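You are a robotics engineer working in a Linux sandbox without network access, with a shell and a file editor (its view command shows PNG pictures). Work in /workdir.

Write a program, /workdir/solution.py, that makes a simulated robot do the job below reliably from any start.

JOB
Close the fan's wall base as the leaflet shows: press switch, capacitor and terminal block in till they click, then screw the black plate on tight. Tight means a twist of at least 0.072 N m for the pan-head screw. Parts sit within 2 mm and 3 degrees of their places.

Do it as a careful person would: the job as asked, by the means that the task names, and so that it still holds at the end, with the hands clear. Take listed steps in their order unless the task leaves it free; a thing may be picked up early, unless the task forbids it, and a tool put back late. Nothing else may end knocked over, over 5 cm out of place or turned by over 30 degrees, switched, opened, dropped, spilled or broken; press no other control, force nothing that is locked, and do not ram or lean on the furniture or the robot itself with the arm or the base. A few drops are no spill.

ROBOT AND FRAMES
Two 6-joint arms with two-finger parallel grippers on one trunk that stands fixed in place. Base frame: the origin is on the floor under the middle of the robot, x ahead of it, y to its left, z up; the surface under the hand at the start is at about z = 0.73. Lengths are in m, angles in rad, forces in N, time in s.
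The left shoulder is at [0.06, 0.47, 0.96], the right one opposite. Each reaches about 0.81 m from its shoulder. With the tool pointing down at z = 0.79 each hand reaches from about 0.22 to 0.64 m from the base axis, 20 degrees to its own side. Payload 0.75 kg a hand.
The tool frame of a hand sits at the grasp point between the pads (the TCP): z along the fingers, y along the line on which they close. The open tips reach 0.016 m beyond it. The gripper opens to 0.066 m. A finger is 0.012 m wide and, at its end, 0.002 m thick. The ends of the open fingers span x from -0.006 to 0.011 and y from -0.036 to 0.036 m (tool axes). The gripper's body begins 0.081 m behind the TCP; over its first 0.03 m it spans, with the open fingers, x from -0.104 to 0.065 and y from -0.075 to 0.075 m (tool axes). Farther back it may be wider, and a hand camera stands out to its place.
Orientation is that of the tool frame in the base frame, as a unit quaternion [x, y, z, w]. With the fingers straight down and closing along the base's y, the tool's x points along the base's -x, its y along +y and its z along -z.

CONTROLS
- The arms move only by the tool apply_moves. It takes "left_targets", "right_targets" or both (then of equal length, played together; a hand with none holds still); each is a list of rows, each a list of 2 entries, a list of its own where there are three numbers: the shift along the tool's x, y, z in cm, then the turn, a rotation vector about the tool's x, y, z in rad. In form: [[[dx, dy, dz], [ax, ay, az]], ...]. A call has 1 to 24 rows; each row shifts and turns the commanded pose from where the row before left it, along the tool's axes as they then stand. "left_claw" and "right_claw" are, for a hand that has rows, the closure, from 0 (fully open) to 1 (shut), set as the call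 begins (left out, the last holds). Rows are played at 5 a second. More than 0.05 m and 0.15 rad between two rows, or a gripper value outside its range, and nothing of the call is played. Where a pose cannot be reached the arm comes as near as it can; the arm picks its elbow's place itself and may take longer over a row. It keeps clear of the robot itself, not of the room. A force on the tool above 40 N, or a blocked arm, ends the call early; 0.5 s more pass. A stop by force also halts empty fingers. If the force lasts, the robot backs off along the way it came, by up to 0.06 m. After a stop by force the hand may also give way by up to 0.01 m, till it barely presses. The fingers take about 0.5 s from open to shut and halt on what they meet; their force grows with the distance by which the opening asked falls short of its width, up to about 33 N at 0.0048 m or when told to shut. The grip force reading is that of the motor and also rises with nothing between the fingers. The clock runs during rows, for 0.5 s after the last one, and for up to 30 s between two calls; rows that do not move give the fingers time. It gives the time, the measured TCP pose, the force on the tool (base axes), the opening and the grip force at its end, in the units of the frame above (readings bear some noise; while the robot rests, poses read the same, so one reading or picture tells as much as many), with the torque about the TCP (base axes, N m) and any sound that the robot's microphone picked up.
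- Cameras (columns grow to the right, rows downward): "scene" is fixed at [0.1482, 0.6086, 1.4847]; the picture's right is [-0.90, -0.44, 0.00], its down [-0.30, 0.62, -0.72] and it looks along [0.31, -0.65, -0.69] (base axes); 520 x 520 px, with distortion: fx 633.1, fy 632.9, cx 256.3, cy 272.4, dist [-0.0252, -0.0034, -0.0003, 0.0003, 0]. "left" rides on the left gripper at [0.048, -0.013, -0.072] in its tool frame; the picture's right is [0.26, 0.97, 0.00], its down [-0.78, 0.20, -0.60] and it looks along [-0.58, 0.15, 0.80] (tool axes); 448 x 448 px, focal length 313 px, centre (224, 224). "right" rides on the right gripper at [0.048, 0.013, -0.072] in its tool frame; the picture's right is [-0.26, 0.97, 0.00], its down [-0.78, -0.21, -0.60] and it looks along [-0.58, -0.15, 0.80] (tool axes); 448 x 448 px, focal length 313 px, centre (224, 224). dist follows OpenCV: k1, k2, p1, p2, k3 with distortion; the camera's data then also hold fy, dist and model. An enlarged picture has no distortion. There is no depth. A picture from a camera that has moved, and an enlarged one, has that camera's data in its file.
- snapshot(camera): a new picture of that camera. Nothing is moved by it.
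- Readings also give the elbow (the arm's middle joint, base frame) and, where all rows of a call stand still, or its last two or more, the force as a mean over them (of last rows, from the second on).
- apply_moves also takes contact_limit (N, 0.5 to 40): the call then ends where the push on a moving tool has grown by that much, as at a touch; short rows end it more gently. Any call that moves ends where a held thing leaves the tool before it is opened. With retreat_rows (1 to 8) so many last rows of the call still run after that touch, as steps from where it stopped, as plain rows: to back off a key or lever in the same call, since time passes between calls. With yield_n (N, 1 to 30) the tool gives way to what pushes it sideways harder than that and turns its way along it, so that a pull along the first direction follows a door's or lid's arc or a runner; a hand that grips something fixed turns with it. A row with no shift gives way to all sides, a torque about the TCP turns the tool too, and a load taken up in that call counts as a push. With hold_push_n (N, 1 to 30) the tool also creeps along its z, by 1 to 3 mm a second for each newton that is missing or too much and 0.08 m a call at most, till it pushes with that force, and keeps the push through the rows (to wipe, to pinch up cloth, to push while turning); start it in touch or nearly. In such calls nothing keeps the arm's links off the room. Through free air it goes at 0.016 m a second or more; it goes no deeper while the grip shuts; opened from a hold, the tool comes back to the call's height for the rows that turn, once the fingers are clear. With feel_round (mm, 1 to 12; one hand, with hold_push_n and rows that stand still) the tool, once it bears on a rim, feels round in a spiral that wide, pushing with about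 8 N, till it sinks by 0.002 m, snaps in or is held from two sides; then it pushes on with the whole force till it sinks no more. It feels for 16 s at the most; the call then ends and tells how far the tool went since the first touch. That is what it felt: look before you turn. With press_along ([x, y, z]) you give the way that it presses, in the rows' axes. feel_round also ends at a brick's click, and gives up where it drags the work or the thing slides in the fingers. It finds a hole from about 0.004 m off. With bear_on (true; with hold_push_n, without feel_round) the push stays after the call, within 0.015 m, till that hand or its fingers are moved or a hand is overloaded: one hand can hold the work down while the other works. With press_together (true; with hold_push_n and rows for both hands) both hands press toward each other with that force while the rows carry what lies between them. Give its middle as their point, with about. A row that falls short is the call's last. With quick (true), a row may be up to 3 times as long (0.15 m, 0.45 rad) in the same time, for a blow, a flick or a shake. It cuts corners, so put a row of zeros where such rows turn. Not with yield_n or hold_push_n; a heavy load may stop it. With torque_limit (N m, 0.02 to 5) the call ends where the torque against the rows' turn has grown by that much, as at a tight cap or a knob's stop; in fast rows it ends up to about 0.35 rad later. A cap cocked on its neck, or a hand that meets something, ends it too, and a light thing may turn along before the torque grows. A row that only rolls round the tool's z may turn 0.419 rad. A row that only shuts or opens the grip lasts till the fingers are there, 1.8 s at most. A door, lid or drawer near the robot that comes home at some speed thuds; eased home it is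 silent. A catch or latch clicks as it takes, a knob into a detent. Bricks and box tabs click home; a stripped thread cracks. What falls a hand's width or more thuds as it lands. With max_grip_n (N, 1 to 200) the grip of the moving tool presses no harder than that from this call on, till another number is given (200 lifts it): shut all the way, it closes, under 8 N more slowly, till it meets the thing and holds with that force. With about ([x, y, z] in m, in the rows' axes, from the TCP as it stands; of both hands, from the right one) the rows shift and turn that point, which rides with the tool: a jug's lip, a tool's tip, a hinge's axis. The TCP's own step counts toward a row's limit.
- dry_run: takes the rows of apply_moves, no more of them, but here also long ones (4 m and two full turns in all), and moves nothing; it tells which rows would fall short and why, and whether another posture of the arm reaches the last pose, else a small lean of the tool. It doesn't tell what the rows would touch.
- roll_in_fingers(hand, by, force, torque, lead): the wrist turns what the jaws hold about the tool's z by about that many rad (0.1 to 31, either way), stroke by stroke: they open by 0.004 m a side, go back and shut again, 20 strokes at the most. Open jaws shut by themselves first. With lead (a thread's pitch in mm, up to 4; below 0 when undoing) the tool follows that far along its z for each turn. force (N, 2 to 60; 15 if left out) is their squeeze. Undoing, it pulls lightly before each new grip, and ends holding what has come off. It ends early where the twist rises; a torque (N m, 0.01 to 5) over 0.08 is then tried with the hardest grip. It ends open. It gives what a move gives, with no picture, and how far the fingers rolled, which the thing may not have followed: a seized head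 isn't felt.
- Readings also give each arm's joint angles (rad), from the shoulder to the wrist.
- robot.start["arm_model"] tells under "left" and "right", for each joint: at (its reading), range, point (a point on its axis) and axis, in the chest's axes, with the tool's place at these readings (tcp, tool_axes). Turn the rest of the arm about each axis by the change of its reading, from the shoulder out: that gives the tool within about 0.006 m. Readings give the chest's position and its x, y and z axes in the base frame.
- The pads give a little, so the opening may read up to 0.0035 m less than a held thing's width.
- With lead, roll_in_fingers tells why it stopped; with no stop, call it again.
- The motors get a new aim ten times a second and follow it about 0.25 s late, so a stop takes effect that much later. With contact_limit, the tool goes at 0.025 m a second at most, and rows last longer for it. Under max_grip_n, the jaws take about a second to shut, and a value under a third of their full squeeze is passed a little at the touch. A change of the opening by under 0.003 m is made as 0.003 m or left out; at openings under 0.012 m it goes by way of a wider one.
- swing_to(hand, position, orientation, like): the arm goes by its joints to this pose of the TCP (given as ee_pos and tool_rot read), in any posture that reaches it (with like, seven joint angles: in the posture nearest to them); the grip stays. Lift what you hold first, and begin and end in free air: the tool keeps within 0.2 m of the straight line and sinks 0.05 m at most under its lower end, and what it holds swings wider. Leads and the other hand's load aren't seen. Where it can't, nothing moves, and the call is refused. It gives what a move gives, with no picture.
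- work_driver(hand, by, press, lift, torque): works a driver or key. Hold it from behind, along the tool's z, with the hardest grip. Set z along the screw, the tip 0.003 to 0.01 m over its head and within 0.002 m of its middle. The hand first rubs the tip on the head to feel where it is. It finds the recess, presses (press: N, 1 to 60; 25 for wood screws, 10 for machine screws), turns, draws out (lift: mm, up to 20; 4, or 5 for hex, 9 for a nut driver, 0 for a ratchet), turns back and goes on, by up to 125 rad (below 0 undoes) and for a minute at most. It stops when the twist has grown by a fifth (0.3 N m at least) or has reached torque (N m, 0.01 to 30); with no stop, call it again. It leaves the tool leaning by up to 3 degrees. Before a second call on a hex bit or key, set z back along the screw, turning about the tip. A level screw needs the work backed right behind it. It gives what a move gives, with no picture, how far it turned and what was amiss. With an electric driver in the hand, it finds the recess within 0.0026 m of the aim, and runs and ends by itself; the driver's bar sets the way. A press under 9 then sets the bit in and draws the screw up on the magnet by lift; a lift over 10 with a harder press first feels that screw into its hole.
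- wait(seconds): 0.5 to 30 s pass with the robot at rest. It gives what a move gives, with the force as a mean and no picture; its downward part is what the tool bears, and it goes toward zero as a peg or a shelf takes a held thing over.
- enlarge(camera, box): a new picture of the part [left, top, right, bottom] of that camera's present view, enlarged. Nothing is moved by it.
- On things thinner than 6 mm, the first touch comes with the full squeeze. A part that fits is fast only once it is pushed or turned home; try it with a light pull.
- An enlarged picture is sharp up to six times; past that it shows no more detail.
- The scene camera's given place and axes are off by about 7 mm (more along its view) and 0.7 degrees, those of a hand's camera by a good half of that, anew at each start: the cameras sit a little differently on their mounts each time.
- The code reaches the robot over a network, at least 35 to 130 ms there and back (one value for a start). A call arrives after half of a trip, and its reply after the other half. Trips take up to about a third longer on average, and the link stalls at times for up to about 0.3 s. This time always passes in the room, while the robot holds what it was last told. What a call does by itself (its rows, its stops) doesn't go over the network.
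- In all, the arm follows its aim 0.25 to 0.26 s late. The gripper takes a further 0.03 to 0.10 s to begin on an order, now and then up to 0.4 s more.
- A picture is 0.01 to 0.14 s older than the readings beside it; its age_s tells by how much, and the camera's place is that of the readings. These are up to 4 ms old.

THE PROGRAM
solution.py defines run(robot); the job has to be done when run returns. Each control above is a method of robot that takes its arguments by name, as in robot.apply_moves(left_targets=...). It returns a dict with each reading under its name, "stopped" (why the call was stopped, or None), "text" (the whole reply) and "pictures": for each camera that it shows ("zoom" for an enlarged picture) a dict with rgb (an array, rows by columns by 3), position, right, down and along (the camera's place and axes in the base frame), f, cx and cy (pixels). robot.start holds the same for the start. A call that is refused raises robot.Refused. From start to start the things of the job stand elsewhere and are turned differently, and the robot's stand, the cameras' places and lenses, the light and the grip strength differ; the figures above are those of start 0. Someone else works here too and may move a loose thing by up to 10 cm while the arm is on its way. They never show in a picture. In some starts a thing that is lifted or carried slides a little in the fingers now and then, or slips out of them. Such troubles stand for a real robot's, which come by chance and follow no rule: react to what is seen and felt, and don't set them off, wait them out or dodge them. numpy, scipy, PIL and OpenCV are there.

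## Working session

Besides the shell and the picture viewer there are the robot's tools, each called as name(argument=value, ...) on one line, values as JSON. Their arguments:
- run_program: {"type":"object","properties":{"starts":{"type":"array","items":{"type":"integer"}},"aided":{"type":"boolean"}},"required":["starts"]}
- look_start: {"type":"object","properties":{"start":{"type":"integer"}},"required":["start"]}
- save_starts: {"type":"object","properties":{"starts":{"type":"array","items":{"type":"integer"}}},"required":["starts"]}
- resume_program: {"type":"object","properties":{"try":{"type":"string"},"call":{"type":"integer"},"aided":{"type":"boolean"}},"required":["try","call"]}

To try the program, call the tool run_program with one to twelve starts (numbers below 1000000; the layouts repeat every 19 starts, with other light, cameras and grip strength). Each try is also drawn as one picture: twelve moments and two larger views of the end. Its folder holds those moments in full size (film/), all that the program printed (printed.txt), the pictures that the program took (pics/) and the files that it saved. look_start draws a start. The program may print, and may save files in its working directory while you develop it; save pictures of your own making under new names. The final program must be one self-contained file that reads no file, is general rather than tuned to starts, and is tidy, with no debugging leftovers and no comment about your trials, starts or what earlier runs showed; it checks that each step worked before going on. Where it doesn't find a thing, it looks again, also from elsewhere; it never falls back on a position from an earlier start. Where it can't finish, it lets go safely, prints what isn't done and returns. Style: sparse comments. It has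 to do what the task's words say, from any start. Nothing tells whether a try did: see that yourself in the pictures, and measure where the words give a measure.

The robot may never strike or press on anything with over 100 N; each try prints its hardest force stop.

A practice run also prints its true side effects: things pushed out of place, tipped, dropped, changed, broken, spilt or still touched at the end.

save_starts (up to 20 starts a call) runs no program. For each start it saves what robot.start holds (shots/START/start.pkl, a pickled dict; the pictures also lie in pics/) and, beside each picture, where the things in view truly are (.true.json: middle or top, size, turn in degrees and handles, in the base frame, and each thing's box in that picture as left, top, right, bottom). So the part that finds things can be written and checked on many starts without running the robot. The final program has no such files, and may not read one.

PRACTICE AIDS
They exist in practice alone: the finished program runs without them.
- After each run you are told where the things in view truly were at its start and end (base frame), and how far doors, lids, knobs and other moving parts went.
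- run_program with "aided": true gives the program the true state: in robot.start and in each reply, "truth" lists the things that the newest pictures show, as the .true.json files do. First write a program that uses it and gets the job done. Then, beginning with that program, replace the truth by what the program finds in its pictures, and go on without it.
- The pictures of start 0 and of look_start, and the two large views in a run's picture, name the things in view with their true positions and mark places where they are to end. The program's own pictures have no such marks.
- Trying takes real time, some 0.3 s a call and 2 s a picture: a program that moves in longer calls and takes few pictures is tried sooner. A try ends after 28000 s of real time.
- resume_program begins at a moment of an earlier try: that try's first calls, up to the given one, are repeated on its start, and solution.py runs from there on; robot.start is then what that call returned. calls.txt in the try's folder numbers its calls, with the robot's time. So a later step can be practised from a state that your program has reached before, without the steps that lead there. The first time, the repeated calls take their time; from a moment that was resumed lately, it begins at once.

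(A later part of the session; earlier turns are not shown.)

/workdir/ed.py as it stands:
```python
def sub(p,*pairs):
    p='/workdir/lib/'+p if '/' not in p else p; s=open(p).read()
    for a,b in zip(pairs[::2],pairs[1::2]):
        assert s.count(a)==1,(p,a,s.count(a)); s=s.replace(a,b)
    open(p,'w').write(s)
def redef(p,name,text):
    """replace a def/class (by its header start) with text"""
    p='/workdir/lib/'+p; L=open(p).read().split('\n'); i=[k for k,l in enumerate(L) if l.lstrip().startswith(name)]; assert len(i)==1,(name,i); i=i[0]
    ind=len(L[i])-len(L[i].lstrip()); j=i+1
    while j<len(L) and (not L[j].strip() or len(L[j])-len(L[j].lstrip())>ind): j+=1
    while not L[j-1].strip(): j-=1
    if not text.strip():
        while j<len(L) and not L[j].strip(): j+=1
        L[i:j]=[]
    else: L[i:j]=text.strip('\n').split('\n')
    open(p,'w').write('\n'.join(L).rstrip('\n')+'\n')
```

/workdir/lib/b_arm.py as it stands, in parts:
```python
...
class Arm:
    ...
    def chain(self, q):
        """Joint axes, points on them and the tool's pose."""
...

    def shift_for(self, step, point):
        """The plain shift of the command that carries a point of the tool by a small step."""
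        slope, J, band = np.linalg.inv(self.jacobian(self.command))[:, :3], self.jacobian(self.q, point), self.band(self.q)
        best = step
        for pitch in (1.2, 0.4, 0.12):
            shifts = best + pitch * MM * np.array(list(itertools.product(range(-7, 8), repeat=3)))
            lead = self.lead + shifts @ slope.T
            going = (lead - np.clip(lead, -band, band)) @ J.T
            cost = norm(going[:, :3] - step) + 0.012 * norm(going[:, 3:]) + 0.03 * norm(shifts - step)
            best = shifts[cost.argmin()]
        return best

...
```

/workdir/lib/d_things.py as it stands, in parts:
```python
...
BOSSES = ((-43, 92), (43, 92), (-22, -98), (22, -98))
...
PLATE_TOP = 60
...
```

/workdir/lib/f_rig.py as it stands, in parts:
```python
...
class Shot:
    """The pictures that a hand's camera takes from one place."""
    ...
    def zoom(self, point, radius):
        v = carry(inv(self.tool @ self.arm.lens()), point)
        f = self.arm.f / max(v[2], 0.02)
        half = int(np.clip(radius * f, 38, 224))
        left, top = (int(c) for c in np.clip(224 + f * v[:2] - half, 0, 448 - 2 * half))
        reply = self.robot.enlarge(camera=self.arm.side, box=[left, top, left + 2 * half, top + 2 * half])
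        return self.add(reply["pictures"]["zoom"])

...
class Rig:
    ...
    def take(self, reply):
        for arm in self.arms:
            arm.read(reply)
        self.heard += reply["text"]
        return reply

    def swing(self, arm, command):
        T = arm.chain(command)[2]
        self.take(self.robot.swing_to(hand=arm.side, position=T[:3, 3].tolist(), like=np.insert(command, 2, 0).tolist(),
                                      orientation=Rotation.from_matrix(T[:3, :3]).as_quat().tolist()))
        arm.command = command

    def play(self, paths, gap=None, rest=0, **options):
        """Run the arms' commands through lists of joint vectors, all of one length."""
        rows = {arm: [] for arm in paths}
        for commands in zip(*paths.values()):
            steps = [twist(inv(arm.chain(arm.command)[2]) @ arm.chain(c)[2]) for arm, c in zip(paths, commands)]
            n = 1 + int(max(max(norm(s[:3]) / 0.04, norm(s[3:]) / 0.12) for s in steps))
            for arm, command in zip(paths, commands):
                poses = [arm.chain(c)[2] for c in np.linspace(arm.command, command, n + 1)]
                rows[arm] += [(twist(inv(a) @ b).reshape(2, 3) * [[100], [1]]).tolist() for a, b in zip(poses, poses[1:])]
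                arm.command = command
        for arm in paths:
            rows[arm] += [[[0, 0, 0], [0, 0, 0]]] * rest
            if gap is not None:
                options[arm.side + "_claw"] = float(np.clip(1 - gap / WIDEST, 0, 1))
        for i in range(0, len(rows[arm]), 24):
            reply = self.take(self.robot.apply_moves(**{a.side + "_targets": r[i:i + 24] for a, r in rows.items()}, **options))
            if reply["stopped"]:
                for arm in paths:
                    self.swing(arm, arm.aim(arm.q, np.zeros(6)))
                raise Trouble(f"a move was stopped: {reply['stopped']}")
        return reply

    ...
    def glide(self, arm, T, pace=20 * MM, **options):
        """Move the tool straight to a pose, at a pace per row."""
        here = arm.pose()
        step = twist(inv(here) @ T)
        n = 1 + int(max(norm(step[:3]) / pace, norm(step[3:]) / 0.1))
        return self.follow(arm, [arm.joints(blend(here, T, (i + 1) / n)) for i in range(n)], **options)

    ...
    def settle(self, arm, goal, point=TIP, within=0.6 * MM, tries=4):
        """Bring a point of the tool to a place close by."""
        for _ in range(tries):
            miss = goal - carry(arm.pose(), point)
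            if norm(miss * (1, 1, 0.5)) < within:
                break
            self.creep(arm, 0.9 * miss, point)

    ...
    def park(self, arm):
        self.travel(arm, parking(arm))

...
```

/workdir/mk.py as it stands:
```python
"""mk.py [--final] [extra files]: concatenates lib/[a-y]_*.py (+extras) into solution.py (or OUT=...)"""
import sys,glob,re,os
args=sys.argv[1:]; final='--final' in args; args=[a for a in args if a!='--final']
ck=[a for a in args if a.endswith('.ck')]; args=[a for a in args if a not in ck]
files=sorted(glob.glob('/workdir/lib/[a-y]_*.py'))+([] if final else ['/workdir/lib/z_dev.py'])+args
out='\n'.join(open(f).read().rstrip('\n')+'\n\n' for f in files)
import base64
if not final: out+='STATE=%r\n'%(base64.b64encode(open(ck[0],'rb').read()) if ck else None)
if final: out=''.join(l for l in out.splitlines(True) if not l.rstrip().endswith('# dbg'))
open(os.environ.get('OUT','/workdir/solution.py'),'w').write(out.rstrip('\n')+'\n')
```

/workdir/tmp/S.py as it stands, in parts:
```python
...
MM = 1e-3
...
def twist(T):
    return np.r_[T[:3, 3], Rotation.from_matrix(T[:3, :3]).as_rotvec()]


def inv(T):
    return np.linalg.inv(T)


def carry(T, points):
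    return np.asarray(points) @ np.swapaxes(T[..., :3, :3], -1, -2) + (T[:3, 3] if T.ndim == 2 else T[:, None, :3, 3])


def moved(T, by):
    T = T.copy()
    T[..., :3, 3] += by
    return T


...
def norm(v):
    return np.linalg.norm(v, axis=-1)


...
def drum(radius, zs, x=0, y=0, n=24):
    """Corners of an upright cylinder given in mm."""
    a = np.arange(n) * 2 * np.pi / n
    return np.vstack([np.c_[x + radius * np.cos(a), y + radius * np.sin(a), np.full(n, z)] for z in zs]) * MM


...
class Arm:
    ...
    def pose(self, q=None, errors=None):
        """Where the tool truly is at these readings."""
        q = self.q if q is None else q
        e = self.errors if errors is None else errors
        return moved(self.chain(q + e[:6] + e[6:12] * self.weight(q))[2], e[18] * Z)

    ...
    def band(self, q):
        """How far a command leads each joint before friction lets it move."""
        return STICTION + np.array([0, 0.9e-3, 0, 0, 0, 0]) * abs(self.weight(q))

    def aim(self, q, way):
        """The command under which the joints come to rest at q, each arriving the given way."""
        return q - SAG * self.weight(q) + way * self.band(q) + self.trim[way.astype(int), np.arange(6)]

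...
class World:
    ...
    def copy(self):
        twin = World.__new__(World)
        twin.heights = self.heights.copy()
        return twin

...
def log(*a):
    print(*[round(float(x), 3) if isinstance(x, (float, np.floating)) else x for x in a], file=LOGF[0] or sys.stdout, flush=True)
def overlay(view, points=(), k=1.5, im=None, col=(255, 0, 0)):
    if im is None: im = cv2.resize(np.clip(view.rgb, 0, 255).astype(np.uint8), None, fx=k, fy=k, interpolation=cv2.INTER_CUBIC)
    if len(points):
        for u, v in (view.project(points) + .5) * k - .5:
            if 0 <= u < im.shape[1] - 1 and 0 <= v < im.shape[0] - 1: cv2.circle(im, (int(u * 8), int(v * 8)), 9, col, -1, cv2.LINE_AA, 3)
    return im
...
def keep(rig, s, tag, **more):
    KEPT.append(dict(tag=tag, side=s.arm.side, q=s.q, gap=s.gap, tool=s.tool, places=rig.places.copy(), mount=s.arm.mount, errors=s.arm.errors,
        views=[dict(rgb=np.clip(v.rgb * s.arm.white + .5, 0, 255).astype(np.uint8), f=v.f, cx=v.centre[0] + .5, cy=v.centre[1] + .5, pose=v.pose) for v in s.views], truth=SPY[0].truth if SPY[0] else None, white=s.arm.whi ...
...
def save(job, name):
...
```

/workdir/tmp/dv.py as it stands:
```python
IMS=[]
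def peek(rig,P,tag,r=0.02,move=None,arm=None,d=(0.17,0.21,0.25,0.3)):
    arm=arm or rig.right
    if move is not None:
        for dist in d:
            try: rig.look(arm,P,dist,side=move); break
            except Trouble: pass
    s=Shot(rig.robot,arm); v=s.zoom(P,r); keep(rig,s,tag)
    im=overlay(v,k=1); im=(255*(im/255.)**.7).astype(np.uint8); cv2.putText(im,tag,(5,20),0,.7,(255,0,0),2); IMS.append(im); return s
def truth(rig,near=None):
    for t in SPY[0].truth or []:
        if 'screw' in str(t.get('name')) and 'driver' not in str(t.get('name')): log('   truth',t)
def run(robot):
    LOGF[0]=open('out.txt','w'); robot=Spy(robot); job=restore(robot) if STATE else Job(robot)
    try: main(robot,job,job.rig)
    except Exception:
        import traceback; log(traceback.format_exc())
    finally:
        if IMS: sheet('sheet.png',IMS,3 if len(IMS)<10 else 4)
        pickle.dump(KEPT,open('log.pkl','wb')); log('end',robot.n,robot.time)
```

View /workdir/runs/027_start12/sheet.png

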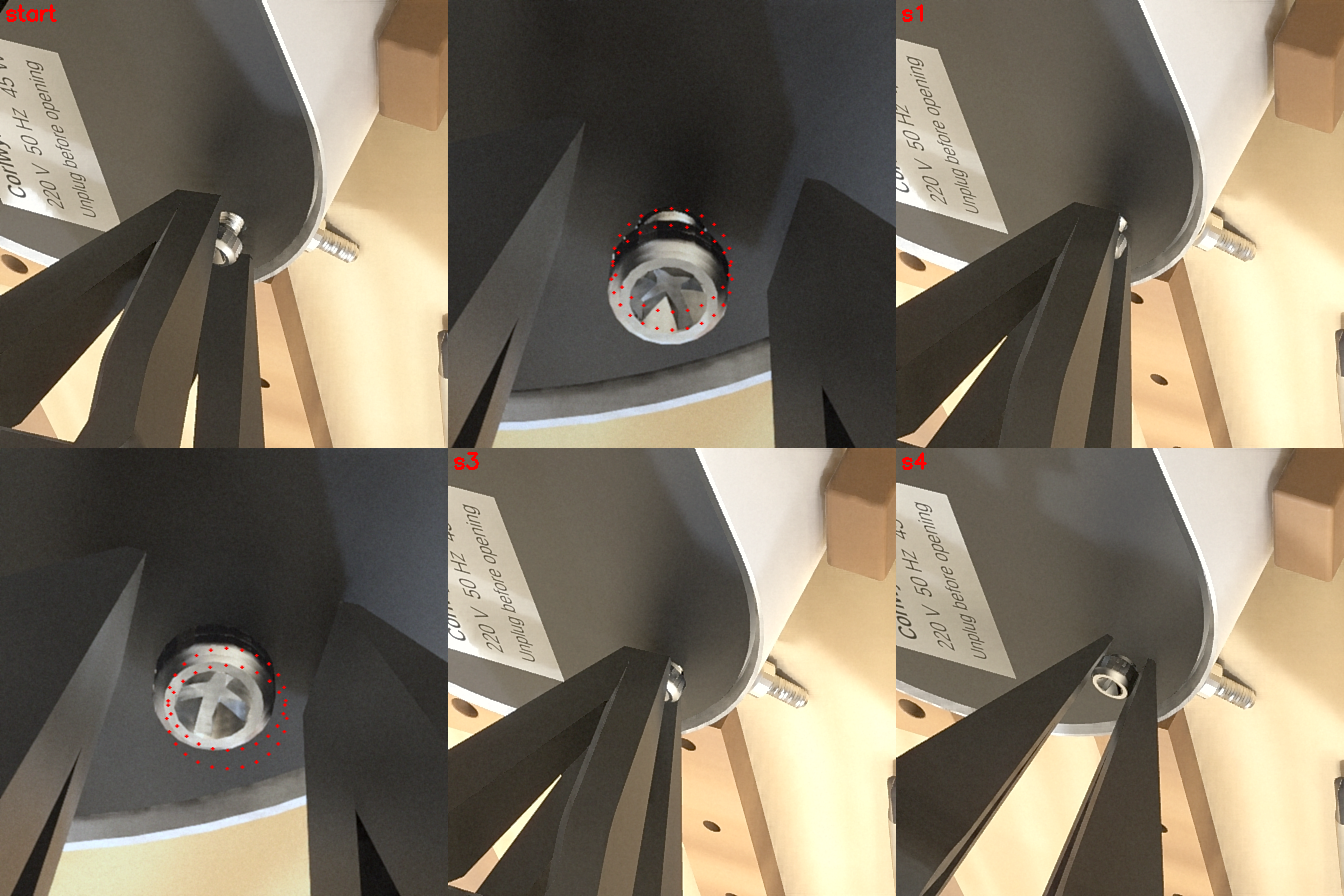

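```bash
cd /workdir
cat > tmp/x8.py <<'EOF'
def roll(rig,arm,by,rate):
    n=1+int(abs(by)/rate); zero=[[0,0,0],[0,0,0]]
    rows=[[[0,0,0],[0,0,by/n]]]*n+[zero]*2
    for i in range(0,len(rows),24): r=rig.take(rig.robot.apply_moves(**{arm.side+'_targets':rows[i:i+24]}))
    arm.command=arm.command+np.eye(6)[5]*by*arm.sign
    return r
def main(robot,job,rig):
    arm=rig.left; rig.park(rig.right)
    hole=carry(rig.housing,np.array([*BOSSES[0],PLATE_TOP])*MM); P=Z*0.0154
    def st(tag,r): log('%-12s'%tag,(carry(arm.pose(),P)-hole)*1000,'lead/band',(arm.command-arm.aim(arm.q,np.zeros(6)))*1000,'q6 %.2f'%arm.q[5],r['left_contact_force'],r['left_ft_torque'])
    rig.glide(arm,moved(arm.pose(),Z*.02))
    log(arm.band(arm.q)*1000)
    for rate in (0.4,0.2):
        rig.swing(arm,arm.aim(arm.q,np.zeros(6))); st('centre',robot.last)
        for k in range(3):
            st('back %.1f'%rate,roll(rig,arm,-4.5,rate)); st('fwd',roll(rig,arm,4.5,rate))
    rig.swing(arm,arm.aim(arm.q,np.zeros(6))); st('centre',robot.last)
    for k in range(3):
        for by in (2.25,2.25,-2.25,-2.25):
            t=robot.time; rig.swing(arm,arm.command+np.eye(6)[5]*by); st('swing %.1f'%(robot.time-t),robot.last)
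    for by in (4.5,-4.5):
        t=robot.time; rig.swing(arm,arm.command+np.eye(6)[5]*by); st('swing %.1f'%(robot.time-t),robot.last)
    for k in range(12): st('step',roll(rig,arm,-0.39,0.4))
    for k in range(6): st('wait',rig.take(robot.wait(seconds=0.5)))
EOF
python mk.py tmp/dv.py tmp/x8.py runs/025_start12/round.ck
```

```text
(no output)
```

resume_program(try="025_start12", call=485, aided=true)

```text
start 12: the program ran to its end; ended at 960 s after 55 calls; force stops 0; side effects: none; picture: runs/028_start12/film.png
truly, at the start (base frame, m): black hanger plate middle [0.563, -0.353, 0.748], turned -90.0 degrees; rotary switch block middle [0.599, 0.154, 0.761], turned 50.0 degrees; plug-in capacitor middle [0.651, 0.237, 0.746], turned 73.0 degrees; terminal block middle [0.553, 0.341, 0.747], turned 9.0 degrees; pan-head screw middle [0.478, 0.106, 0.742], turned -168.0 degrees; pan-head screw middle [0.661, 0.09, 0.738], turned 21.0 degrees; pan-head screw middle [0.63, 0.307, 0.742], turned -28.0 degrees; pan-head screw middle [0.53, 0.123, 0.742], turned -171.0 degrees; green screwdriver middle [0.501, 0.247, 0.754], turned -90.0 degrees; open base housing middle [0.563, -0.054, 0.769], turned -90.0 degrees; cradle board middle [0.563, -0.058, 0.749], turned -90.0 degrees
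truly, at the end (base frame, m): black hanger plate middle [0.422, 0.025, 0.796], turned -93.0 degrees; pan-head screw middle [0.384, 0.118, 0.792], turned 149.0 degrees; pan-head screw middle [0.529, 0.076, 0.733], turned -47.0 degrees; pan-head screw middle [0.51, 0.37, 0.742], turned -10.0 degrees; pan-head screw middle [0.398, 0.191, 0.742], turned -174.0 degrees; open base housing middle [0.422, 0.013, 0.769], turned -93.0 degrees; cradle board middle [0.422, 0.009, 0.749], turned -93.0 degrees; green screwdriver middle [0.376, 0.317, 0.754], turned -93.0 degrees
```

```bash
cd /workdir && cat runs/028_start12/out.txt | cut -c1-220
```

```text
[ 5.2  14.38  9.7   2.6   2.8   4.  ]
centre       [-0.57  0.8  22.47] lead/band [ 0.11  1.02 -0.15  0.01 -3.75  0.01] q6 -2.27 [-1.1, 0.2, -1.4] [-0.02, -0.1, -0.06]
back 0.4     [ 0.14 -0.55 22.65] lead/band [ 0.16  0.98  0.65 -0.64  1.92  8.46] q6 2.22 [1.2, -0.6, 0.2] [-0.02, -0.08, -0.09]
fwd          [-0.16  0.08 22.85] lead/band [-0.17  1.43  0.58 -0.21 -1.45 -3.22] q6 -2.26 [-1.3, -0.1, -1.4] [-0.05, -0.09, 0.04]
back 0.4     [-0.48  0.12 22.95] lead/band [ 0.21  1.48  0.88 -0.9  -3.1   5.51] q6 2.23 [-0.7, 0.1, -0.6] [-0.08, -0.09, -0.1]
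fwd          [-0.11  0.38 22.84] lead/band [-0.28  1.65  0.15  1.33 -1.76 -3.4 ] q6 -2.26 [-1.9, 1.9, -0.5] [-0.03, -0.06, 0.08]
back 0.4     [-0.28 -0.9  23.09] lead/band [ 0.05  1.97  0.53 -3.29  1.37 10.86] q6 2.22 [2.0, -2.9, -0.4] [0.02, -0.03, -0.06]
fwd          [ 1.02 -0.55 22.74] lead/band [ -0.01   1.47   0.04   1.92   5.33 -12.2 ] q6 -2.26 [5.0, -6.0, 0.2] [0.07, 0.14, 0.12]
centre       [ 0.92 -0.55 22.61] lead/band [-0.13  0.57 -1.56 -0.06  1.94 -0.02] q6 -2.25 [0.5, -2.5, -1.5] [0.07, -0.06, -0.02]
back 0.2     [ 0.69 -1.06 23.  ] lead/band [ 0.24  0.41  0.27 -2.33  0.03  3.94] q6 2.24 [-0.8, 0.8, 0.4] [-0.04, 0.07, -0.08]
fwd          [ 0.69 -1.41 23.2 ] lead/band [-0.12  1.09 -0.24 -4.18  1.67 -0.01] q6 -2.26 [-0.9, -0.2, -1.0] [-0.03, -0.13, 0.04]
back 0.2     [ 0.83 -0.75 23.3 ] lead/band [ 0.1   1.25 -0.14 -0.28 -0.51  6.96] q6 2.24 [2.2, -2.5, -0.8] [0.03, 0.09, -0.04]
fwd          [ 1.06 -0.33 23.44] lead/band [-0.21  1.36  0.2   1.5  -1.93 -4.2 ] q6 -2.25 [-1.2, 1.6, 0.5] [0.06, -0.04, 0.07]
back 0.2     [ 1.01 -1.51 23.58] lead/band [ 0.12  1.61  0.27 -2.32  1.8   9.04] q6 2.24 [2.3, -2.1, -0.8] [0.06, 0.0, -0.14]
fwd          [ 1.11 -0.75 23.57] lead/band [-0.23  2.23 -0.89  0.22  0.98 -3.67] q6 -2.25 [2.4, -2.4, 0.3] [0.13, 0.02, 0.07]
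centre       [ 1.07 -0.71 23.57] lead/band [ 0.    0.39 -0.73 -0.01  0.7   0.  ] q6 -2.25 [1.2, -2.2, -1.1] [0.05, -0.02, -0.04]
swing 2.4    [ 0.94 -0.54 23.7 ] lead/band [ 0.07  1.41 -0.26  0.65  1.12  3.93] q6 -0.01 [-1.0, 0.6, -0.7] [-0.05, -0.03, -0.07]
swing 2.4    [ 1.07 -1.12 23.91] lead/band [ 0.17  0.6   0.18 -0.41  0.44 10.87] q6 2.24 [2.3, -2.5, -0.8] [0.07, -0.03, -0.11]
swing 2.4    [ 0.63 -0.95 24.  ] lead/band [-0.05  1.21  1.28 -1.77 -0.87 -3.6 ] q6 0.00 [0.0, -1.3, -1.0] [-0.05, 0.04, 0.1]
swing 2.4    [ 1.72 -1.64 24.02] lead/band [ -0.77   0.62   0.56   1.32   3.66 -10.3 ] q6 -2.24 [2.0, -3.5, -0.6] [0.05, 0.09, 0.1]
swing 2.4    [ 1.57 -1.61 24.  ] lead/band [-0.27  1.07  1.48  0.27  4.11  7.63] q6 -0.01 [2.6, -2.4, 0.0] [0.04, 0.12, -0.07]
swing 2.4    [ 1.08 -0.95 24.12] lead/band [-0.14  0.69  0.83  1.01 -1.3   9.59] q6 2.24 [-1.6, 0.6, 0.0] [-0.02, -0.03, -0.09]
swing 2.4    [ 0.78 -0.55 24.12] lead/band [ 0.01  1.5   1.21  0.15 -1.91 -6.56] q6 0.01 [-2.0, 2.1, -0.2] [-0.06, -0.07, 0.07]
swing 2.4    [ 1.27 -1.67 24.38] lead/band [-0.08  1.33  0.68 -2.45  1.68 -7.38] q6 -2.24 [0.3, -1.2, 0.2] [0.07, 0.1, 0.09]
swing 2.4    [ 1.78 -1.75 24.38] lead/band [-0.1   1.72  1.77  0.19  4.32  5.7 ] q6 -0.01 [3.1, -2.7, 0.0] [0.02, 0.11, -0.05]
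swing 2.4    [ 0.99 -0.76 24.39] lead/band [-0.12  1.94 -0.42  1.33 -0.96  9.57] q6 2.24 [-0.3, 1.1, 0.1] [-0.01, -0.07, -0.11]
swing 2.4    [ 1.19 -1.93 24.26] lead/band [ 0.12  2.06  0.68 -3.47  4.74 -6.15] q6 0.00 [1.3, -0.6, -0.7] [0.04, -0.02, 0.04]
swing 2.4    [ 1.28 -1.11 24.65] lead/band [-0.06  2.42 -0.29 -0.45  0.63 -3.58] q6 -2.25 [-0.3, -0.5, -0.8] [0.06, -0.05, 0.03]
swing 4.0    [ 0.75 -0.86 24.49] lead/band [ 0.21  1.41  0.96 -0.91 -3.31 10.64] q6 2.24 [-1.3, -0.2, -0.4] [0.07, -0.01, -0.13]
swing 4.1    [ 1.48 -1.74 24.62] lead/band [-0.48  2.59 -0.77 -0.79  4.19 -5.63] q6 -2.25 [2.5, -2.8, -0.3] [0.1, 0.11, 0.12]
step         [ 1.38 -1.43 24.54] lead/band [-0.25  2.49 -0.51 -0.86  3.01  4.38] q6 -1.87 [2.1, -1.5, -0.1] [0.08, -0.01, -0.08]
step         [ 1.2  -0.78 24.54] lead/band [-0.24  2.58 -0.21  0.67  0.26  6.29] q6 -1.48 [-0.6, 0.9, -0.3] [0.11, 0.06, -0.12]
step         [ 1.15 -1.65 24.61] lead/band [ 0.    2.69  0.27 -3.18  2.98 11.36] q6 -1.09 [-1.1, 0.3, -0.8] [0.01, -0.02, -0.11]
step         [ 0.76 -1.1  24.74] lead/band [-0.02  2.21  2.08 -2.47 -2.41 10.41] q6 -0.70 [-0.5, 1.0, 0.3] [0.08, 0.06, -0.12]
step         [ 1.62 -1.46 24.74] lead/band [ 0.06  2.25  2.13 -0.14  1.75  7.31] q6 -0.31 [-0.1, 0.1, -1.0] [0.03, 0.12, -0.06]
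step         [ 1.53 -1.28 24.72] lead/band [0.09 2.45 1.76 0.43 1.41 3.03] q6 0.09 [-0.5, 1.1, 1.4] [0.12, 0.02, -0.06]
step         [ 1.52 -1.22 24.85] lead/band [ 0.19  2.31  2.39  0.65 -0.    7.46] q6 0.47 [-0.9, 2.6, 0.3] [0.08, 0.01, -0.11]
step         [ 1.46 -0.8  24.84] lead/band [ 0.02  2.54  1.64  2.69 -0.97  1.34] q6 0.87 [-2.5, 3.6, 0.0] [-0.03, -0.02, -0.08]
step         [ 1.44 -0.92 24.79] lead/band [ 0.23  2.03  2.02  1.78 -1.54  0.75] q6 1.26 [-1.1, 1.6, 0.7] [0.1, -0.01, -0.01]
step         [ 0.89 -0.54 24.84] lead/band [ 0.07  2.35  1.22  1.4  -4.14  6.61] q6 1.64 [-0.3, 2.1, 0.0] [0.08, 0.02, -0.1]
step         [ 1.29 -1.72 24.91] lead/band [-0.19  2.41  0.9  -0.65  1.1   6.48] q6 2.03 [2.6, -2.1, -0.2] [0.04, 0.11, -0.06]
step         [ 1.47 -1.84 24.92] lead/band [-0.01  2.32  0.74 -1.03  1.87  5.51] q6 2.42 [2.8, -3.0, -0.6] [0.02, 0.11, -0.04]
wait         [ 1.38 -1.84 24.92] lead/band [-0.14  2.39  0.61 -1.08  1.77  5.49] q6 2.42 [2.6, -2.6, 0.1] [0.04, 0.11, -0.06]
wait         [ 1.39 -1.75 24.91] lead/band [-0.02  2.46  0.46 -1.03  1.66  5.5 ] q6 2.42 [2.4, -1.3, -0.3] [0.04, 0.07, -0.07]
wait         [ 1.29 -1.74 24.82] lead/band [-0.15  2.34  0.32 -1.08  1.66  5.49] q6 2.42 [2.4, -2.3, -0.6] [0.01, 0.08, -0.09]
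wait         [ 1.29 -1.74 24.82] lead/band [-0.15  2.34  0.32 -1.08  1.66  5.49] q6 2.42 [1.9, -2.5, 0.2] [0.02, 0.08, -0.03]
wait         [ 1.3  -1.65 24.82] lead/band [-0.03  2.41  0.18 -1.03  1.55  5.5 ] q6 2.42 [2.5, -2.4, -0.3] [-0.01, 0.11, -0.05]
wait         [ 1.25 -1.61 24.82] lead/band [-0.08  2.8  -0.55 -0.93  2.26  4.68] q6 2.42 [1.7, -2.0, -0.2] [0.0, 0.12, -0.04]
end 55 960.0
```

```bash
cd /workdir
python - <<'EOF'
from ed import sub
sub('f_rig.py',"""            n = 1 + int(max(max(norm(s[:3]) / 0.04, norm(s[3:]) / 0.12) for s in steps))
""","""            n = 1 + int(max(max(norm(s[:3]) / 0.04, norm(s[3:]) / (0.12 if norm(s[:5]) > 1e-8 else 0.4)) for s in steps))
""","""(twist(inv(a) @ b).reshape(2, 3) * [[100], [1]]).tolist()""","""(twist(inv(a) @ b).reshape(2, 3) * [[100], [1]]).round(8).tolist()""")
EOF
cat > tmp/x7.py <<'EOF'
def stroke(rig,arm,to,gap,wait):
    c=arm.aim(arm.q,np.zeros(6)); e=c.copy(); e[5]=to
    r=rig.play({arm:[c]*wait+[e]},gap=gap,rest=2); arm.lead=np.zeros(6); return r
def tr(robot):
    return [(t['centre'],t['yaw'],t['tilt']) for t in robot.truth if t['name']=='pan-head screw' and t['centre'][2]>.77 or 'housing' in t['name']]
def main(robot,job,rig):
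    hand=job.hand; arm=rig.left; rig.park(rig.right)
    hole=carry(rig.housing,np.array([*BOSSES[0],PLATE_TOP])*MM); P=Z*0.0154
    def st(tag,r): log('%-6s'%tag,(carry(arm.pose(),P)-hole)*1000,'q6 %.3f lag %.1f gap %.1f sq %.1f'%(arm.q[5],(arm.command-arm.q)[5]*1000,arm.gap*1000,arm.squeeze),r['left_contact_force'],r['left_ft_torque'])
    def pic(h):
        s=Shot(robot,arm); v=s.zoom(hole,.014); keep(rig,s,'head',h=h,hole=hole); IMS.append(overlay(v,hole+drum(3.4,(h+4.2,)),k=1)); log('      ',tr(robot))
    turned=0
    st('back',stroke(rig,arm,2.9,0.018,3))
    for i in range(22):
        h=max(0,6-turned/2/np.pi*0.8)
        rig.settle(arm,hole+Z*(h+1.2)*MM,P,0.6*MM,3)
        log('before %.1f'%h,(carry(arm.pose(),P)-hole)*1000)
        pic(h)
        by=5.7 if h>2.2 else 1.4
        st('fwd%d'%i,stroke(rig,arm,2.9-by,0.0,4)); turned+=by
        st('back',stroke(rig,arm,2.9,0.016,3))
        if i in(5,): save(job,'s%d'%i)
    save(job,'end')
EOF
python mk.py tmp/dv.py tmp/x7.py runs/025_start12/round.ck
```

```text
(no output)
```

resume_program(try="025_start12", call=485, aided=true)

```text
start 12: the program ran to its end; ended at 843 s after 2 calls; force stops 0; side effects: none; picture: runs/029_start12/film.png
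truly, at the start (base frame, m): black hanger plate middle [0.563, -0.353, 0.748], turned -90.0 degrees; rotary switch block middle [0.599, 0.154, 0.761], turned 50.0 degrees; plug-in capacitor middle [0.651, 0.237, 0.746], turned 73.0 degrees; terminal block middle [0.553, 0.341, 0.747], turned 9.0 degrees; pan-head screw middle [0.478, 0.106, 0.742], turned -168.0 degrees; pan-head screw middle [0.661, 0.09, 0.738], turned 21.0 degrees; pan-head screw middle [0.63, 0.307, 0.742], turned -28.0 degrees; pan-head screw middle [0.53, 0.123, 0.742], turned -171.0 degrees; green screwdriver middle [0.501, 0.247, 0.754], turned -90.0 degrees; open base housing middle [0.563, -0.054, 0.769], turned -90.0 degrees; cradle board middle [0.563, -0.058, 0.749], turned -90.0 degrees
truly, at the end (base frame, m): black hanger plate middle [0.422, 0.025, 0.796], turned -93.0 degrees; pan-head screw middle [0.384, 0.118, 0.792], turned 149.0 degrees; pan-head screw middle [0.529, 0.076, 0.733], turned -47.0 degrees; pan-head screw middle [0.51, 0.37, 0.742], turned -10.0 degrees; pan-head screw middle [0.398, 0.191, 0.742], turned -174.0 degrees; open base housing middle [0.422, 0.013, 0.769], turned -93.0 degrees; cradle board middle [0.422, 0.009, 0.749], turned -93.0 degrees; green screwdriver middle [0.376, 0.317, 0.754], turned -93.0 degrees
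```

```bash
cd /workdir && cat runs/029_start12/out.txt | cut -c1-220
```

```text
Traceback (most recent call last):
  File "solution.py", line 1718, in run
    try: main(robot,job,job.rig)
         ~~~~^^^^^^^^^^^^^^^^^^^
  File "solution.py", line 1738, in main
    st('back',stroke(rig,arm,2.9,0.018,3))
              ~~~~~~^^^^^^^^^^^^^^^^^^^^^
  File "solution.py", line 1728, in stroke
    r=rig.play({arm:[c]*wait+[e]},gap=gap,rest=2); arm.lead=np.zeros(6); return r
  File "solution.py", line 937, in play
    reply = self.take(self.robot.apply_moves(**{a.side + "_targets": r[i:i + 24] for a, r in rows.items()}, **options))
                      ~~~~~~~~~~~~~~~~~~~~~~^^^^^^^^^^^^^^^^^^^^^^^^^^^^^^^^^^^^^^^^^^^^^^^^^^^^^^^^^^^^^^^^^^^^^^^^^^
  File "solution.py", line 1675, in call
    self.n += 1; r = getattr(self.robot, name)(**k)
                     ~~~~~~~~~~~~~~~~~~~~~~~~~^^^^^
Refused: row 4 steps farther than a row can; nothing moved

end 2 842.8
```

```bash
cd /workdir && python - <<'EOF'
from ed import sub
sub('f_rig.py',"""            steps = [twist(inv(arm.chain(arm.command)[2]) @ arm.chain(c)[2]) for arm, c in zip(paths, commands)]
            n = 1 + int(max(max(norm(s[:3]) / 0.04, norm(s[3:]) / (0.12 if norm(s[:5]) > 1e-8 else 0.4)) for s in steps))
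""","""            n = max(arm.rows_to(command) for arm, command in zip(paths, commands))
""")
sub('b_arm.py','''    def shift_for(self''','''    def rows_to(self, command):
        """How many rows it takes to get to a command."""
        if np.array_equal(command[:5], self.command[:5]):
            return 1 + int(abs(command[5] - self.command[5]) / 0.4)
        step = twist(inv(self.chain(self.command)[2]) @ self.chain(command)[2])
        return 1 + int(max(norm(step[:3]) / 0.04, norm(step[3:]) / 0.12))

    def shift_for(self''')
EOF
python mk.py tmp/dv.py tmp/x7.py runs/025_start12/round.ck
```

```text
(no output)
```

resume_program(try="025_start12", call=485, aided=true)

```text
start 12: the program ran to its end; ended at 1007 s after 96 calls; force stops 0; side effects: none; picture: runs/030_start12/film.png
truly, at the start (base frame, m): black hanger plate middle [0.563, -0.353, 0.748], turned -90.0 degrees; rotary switch block middle [0.599, 0.154, 0.761], turned 50.0 degrees; plug-in capacitor middle [0.651, 0.237, 0.746], turned 73.0 degrees; terminal block middle [0.553, 0.341, 0.747], turned 9.0 degrees; pan-head screw middle [0.478, 0.106, 0.742], turned -168.0 degrees; pan-head screw middle [0.661, 0.09, 0.738], turned 21.0 degrees; pan-head screw middle [0.63, 0.307, 0.742], turned -28.0 degrees; pan-head screw middle [0.53, 0.123, 0.742], turned -171.0 degrees; green screwdriver middle [0.501, 0.247, 0.754], turned -90.0 degrees; open base housing middle [0.563, -0.054, 0.769], turned -90.0 degrees; cradle board middle [0.563, -0.058, 0.749], turned -90.0 degrees
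truly, at the end (base frame, m): black hanger plate middle [0.423, 0.025, 0.796], turned -94.0 degrees; pan-head screw middle [0.387, 0.119, 0.787], turned 135.0 degrees; pan-head screw middle [0.529, 0.076, 0.733], turned -47.0 degrees; pan-head screw middle [0.511, 0.37, 0.742], turned -10.0 degrees; pan-head screw middle [0.399, 0.191, 0.742], turned -174.0 degrees; open base housing middle [0.423, 0.014, 0.769], turned -94.0 degrees; cradle board middle [0.422, 0.009, 0.749], turned -93.0 degrees; green screwdriver middle [0.377, 0.317, 0.754], turned -93.0 degrees
```

```bash
cd /workdir && cat runs/030_start12/out.txt | cut -c1-220
```

```text
back   [-0.39 -0.54  3.5 ] q6 2.894 lag 5.8 gap 16.6 sq 0.1 [3.2, -3.6, -1.2] [0.04, 0.08, -0.13]
before 6.0 [0.53 0.46 7.52]
       [([0.384, 0.118, 0.792], 149.0, 0), ([0.422, 0.013, 0.769], -93.0, 0)]
fwd0   [0.85 0.48 7.01] q6 -2.799 lag -0.7 gap 7.4 sq 32.7 [0.5, 0.0, -0.1] [-0.11, -0.16, 0.08]
back   [ 1.36 -0.85  7.33] q6 2.885 lag 15.0 gap 16.3 sq 0.2 [1.2, -1.4, -1.2] [-0.04, -0.01, -0.06]
before 5.3 [-0.23  0.64  6.45]
       [([0.384, 0.118, 0.791], -177.0, 0), ([0.422, 0.013, 0.769], -93.0, 0)]
fwd1   [-0.28  0.58  6.43] q6 -2.796 lag -3.7 gap 7.4 sq 32.9 [-2.0, 2.1, 0.8] [-0.19, -0.12, 0.05]
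back   [0.06 0.21 6.57] q6 2.896 lag 3.9 gap 16.3 sq 0.1 [0.1, -1.5, -2.0] [-0.03, 0.0, -0.07]
before 4.5 [0.06 0.21 6.57]
       [([0.384, 0.118, 0.79], -142.0, 0), ([0.422, 0.013, 0.769], -93.0, 0)]
fwd2   [0.13 0.64 6.47] q6 -2.793 lag -7.4 gap 7.8 sq 33.1 [0.7, -1.5, -0.7] [0.03, 0.05, 0.1]
back   [ 0.87 -0.3   6.83] q6 2.890 lag 9.8 gap 15.9 sq 0.0 [1.9, -3.0, -1.0] [0.06, 0.11, -0.05]
before 3.8 [ 0.84 -0.25  5.38]
       [([0.384, 0.118, 0.79], -108.0, 0), ([0.422, 0.014, 0.769], -93.0, 0)]
fwd3   [2.05 0.77 4.93] q6 -2.800 lag -0.5 gap 7.4 sq 32.6 [3.8, -4.2, 0.1] [0.08, 0.14, 0.15]
back   [2.08 0.79 4.99] q6 2.894 lag 5.6 gap 16.3 sq 0.0 [1.0, 0.7, -2.0] [-0.05, -0.02, -0.08]
before 3.1 [ 0.56 -1.48  5.69]
       [([0.384, 0.119, 0.789], -76.0, 0), ([0.422, 0.014, 0.769], -93.0, 0)]
fwd4   [ 1.85 -0.59  5.26] q6 -2.801 lag 0.9 gap 7.4 sq 32.7 [-0.3, -0.7, -0.2] [0.0, -0.08, 0.07]
back   [ 1.55 -0.54  5.57] q6 2.892 lag 8.0 gap 16.3 sq 0.1 [-1.2, 0.2, -1.3] [-0.11, -0.07, -0.06]
before 2.4 [0.04 0.09 3.65]
       [([0.384, 0.118, 0.788], -45.0, 0), ([0.422, 0.013, 0.769], -93.0, 0)]
fwd5   [1.26 0.16 3.65] q6 -2.798 lag -2.3 gap 7.4 sq 33.2 [0.6, -1.0, 0.5] [-0.15, -0.07, 0.12]
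back   [ 1.65 -0.08  3.58] q6 2.892 lag 7.8 gap 16.3 sq 0.1 [3.3, -3.3, -1.4] [0.01, 0.08, -0.05]
checkpoint s5 call 35 time 920.9
before 1.6 [-0.02  0.26  2.39]
       [([0.385, 0.118, 0.787], -9.0, 0), ([0.423, 0.013, 0.769], -93.0, 0)]
fwd6   [-0.01 -0.06  2.27] q6 1.494 lag 5.9 gap 7.8 sq 33.1 [2.1, -1.8, -0.5] [0.12, 0.01, 0.05]
back   [0.05 0.26 2.38] q6 2.889 lag 11.1 gap 15.9 sq 0.1 [-1.2, 0.6, -1.3] [-0.1, -0.02, -0.04]
before 1.5 [0.05 0.26 2.38]
       [([0.384, 0.117, 0.787], -90.0, 0), ([0.422, 0.013, 0.769], -92.0, 0)]
fwd7   [0.17 0.03 2.81] q6 1.503 lag -3.0 gap 7.4 sq 32.6 [-2.3, 1.9, -0.3] [-0.12, 0.0, 0.13]
back   [ 1.46 -0.85  3.48] q6 2.892 lag 7.9 gap 16.3 sq 0.2 [2.0, -3.0, -1.7] [-0.05, 0.01, -0.06]
before 1.3 [ 0.45 -0.09  3.  ]
       [([0.384, 0.118, 0.787], -168.0, 0), ([0.422, 0.013, 0.769], -93.0, 0)]
fwd8   [-1.05 -1.2   2.86] q6 1.501 lag -1.3 gap 7.0 sq 33.0 [-0.7, 0.4, -0.2] [-0.06, 0.11, 0.17]
back   [-0.36 -1.25  3.36] q6 2.889 lag 11.1 gap 16.3 sq 0.1 [-0.2, 0.7, -1.3] [-0.08, -0.11, -0.1]
before 1.1 [ 0.33 -0.75  2.34]
       [([0.385, 0.118, 0.787], 142.0, 0), ([0.423, 0.013, 0.769], -93.0, 0)]
fwd9   [-0.85 -1.38  3.19] q6 1.502 lag -1.6 gap 7.0 sq 32.7 [-3.7, 4.0, -0.3] [-0.08, 0.0, 0.19]
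back   [ 0.02 -2.04  3.31] q6 2.890 lag 9.7 gap 16.3 sq 0.1 [2.3, -1.2, -1.4] [-0.05, -0.03, -0.07]
before 0.9 [-0.1   0.6   2.11]
       [([0.385, 0.118, 0.787], 140.0, 0), ([0.423, 0.013, 0.769], -93.0, 0)]
fwd10  [ 0.22 -0.41  2.62] q6 1.494 lag 5.8 gap 7.4 sq 32.6 [2.0, -3.1, 0.8] [0.12, 0.02, 0.04]
back   [ 0.55 -0.92  3.43] q6 2.885 lag 14.7 gap 16.3 sq 0.1 [1.4, -0.9, -0.8] [0.05, 0.03, -0.08]
before 0.8 [-0.19 -0.18  2.19]
       [([0.386, 0.119, 0.787], 139.0, 0), ([0.423, 0.014, 0.769], -93.0, 0)]
fwd11  [-0.11 -0.7   2.67] q6 1.501 lag -1.2 gap 7.4 sq 32.9 [-0.3, -1.0, -0.2] [0.0, 0.09, 0.12]
back   [ 0.23 -1.47  3.45] q6 2.892 lag 7.9 gap 16.3 sq 0.0 [0.4, -0.1, -1.4] [-0.01, 0.01, -0.09]
before 0.6 [-0.27 -0.19  2.18]
       [([0.385, 0.118, 0.787], 139.0, 0), ([0.422, 0.013, 0.769], -94.0, 0)]
fwd12  [ 0.31 -0.07  2.44] q6 1.503 lag -3.2 gap 7.8 sq 32.8 [3.5, -3.9, -0.8] [0.08, 0.13, 0.19]
back   [ 0.52 -0.42  2.59] q6 2.889 lag 10.8 gap 15.9 sq 0.1 [-1.0, -0.1, -1.3] [-0.07, -0.09, -0.02]
before 0.4 [ 0.32 -0.22  2.19]
       [([0.385, 0.118, 0.787], 138.0, 0), ([0.422, 0.013, 0.769], -93.0, 0)]
fwd13  [-0.74 -2.03  2.39] q6 1.501 lag -1.5 gap 7.8 sq 32.9 [0.1, -2.6, 0.1] [-0.01, 0.09, 0.14]
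back   [ 0.51 -3.29  2.76] q6 2.887 lag 12.8 gap 15.5 sq 0.0 [2.4, -3.4, -1.6] [0.11, 0.03, -0.09]
before 0.2 [0.72 0.51 2.2 ]
       [([0.385, 0.118, 0.787], 138.0, 0), ([0.422, 0.013, 0.769], -93.0, 0)]
fwd14  [2.68 1.71 2.73] q6 1.497 lag 2.6 gap 7.8 sq 33.0 [1.5, -1.1, 0.0] [-0.02, 0.02, 0.17]
back   [3.98 0.38 3.41] q6 2.883 lag 16.7 gap 15.5 sq 0.1 [3.9, -3.8, -1.2] [0.14, 0.04, -0.15]
before 0.0 [2.27 2.14 2.07]
       [([0.386, 0.118, 0.787], 137.0, 0), ([0.422, 0.013, 0.769], -94.0, 0)]
fwd15  [2.79 1.93 2.69] q6 1.503 lag -3.0 gap 7.8 sq 32.7 [-0.6, 0.0, 0.1] [0.01, 0.03, 0.16]
back   [3.55 0.38 3.52] q6 2.880 lag 20.4 gap 15.5 sq 0.0 [0.9, -1.5, -0.9] [0.05, -0.01, -0.16]
before 0.0 [2.3  1.17 2.38]
       [([0.386, 0.119, 0.787], 136.0, 0), ([0.422, 0.013, 0.769], -94.0, 0)]
fwd16  [ 1.   -0.21  2.77] q6 1.492 lag 7.7 gap 7.4 sq 33.1 [-1.1, -0.3, 1.3] [0.03, 0.05, 0.12]
back   [ 1.32 -1.51  3.22] q6 2.883 lag 16.8 gap 16.3 sq 0.2 [-0.2, -0.6, -1.0] [0.05, 0.04, -0.11]
before 0.0 [ 0.69 -0.55  2.33]
       [([0.386, 0.119, 0.787], 136.0, 0), ([0.422, 0.014, 0.769], -94.0, 0)]
  [95 apply_moves t=1007] stopped in row 10 (left hand): the held thing left the tool; the commanded pose is now the measured one
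Traceback (most recent call last):
  File "solution.py", line 1724, in run
    try: main(robot,job,job.rig)
         ~~~~^^^^^^^^^^^^^^^^^^^
  File "solution.py", line 1751, in main
    st('fwd%d'%i,stroke(rig,arm,2.9-by,0.0,4)); turned+=by
                 ~~~~~~^^^^^^^^^^^^^^^^^^^^^^
  File "solution.py", line 1734, in stroke
    r=rig.play({arm:[c]*wait+[e]},gap=gap,rest=2); arm.lead=np.zeros(6); return r
  File "solution.py", line 947, in play
    raise Trouble(f"a move was stopped: {reply['stopped']}")
<run_path>.Trouble: a move was stopped: stopped in row 10 (left hand): the held thing left the tool; the commanded pose is now the measured one

end 96 1007.5
```

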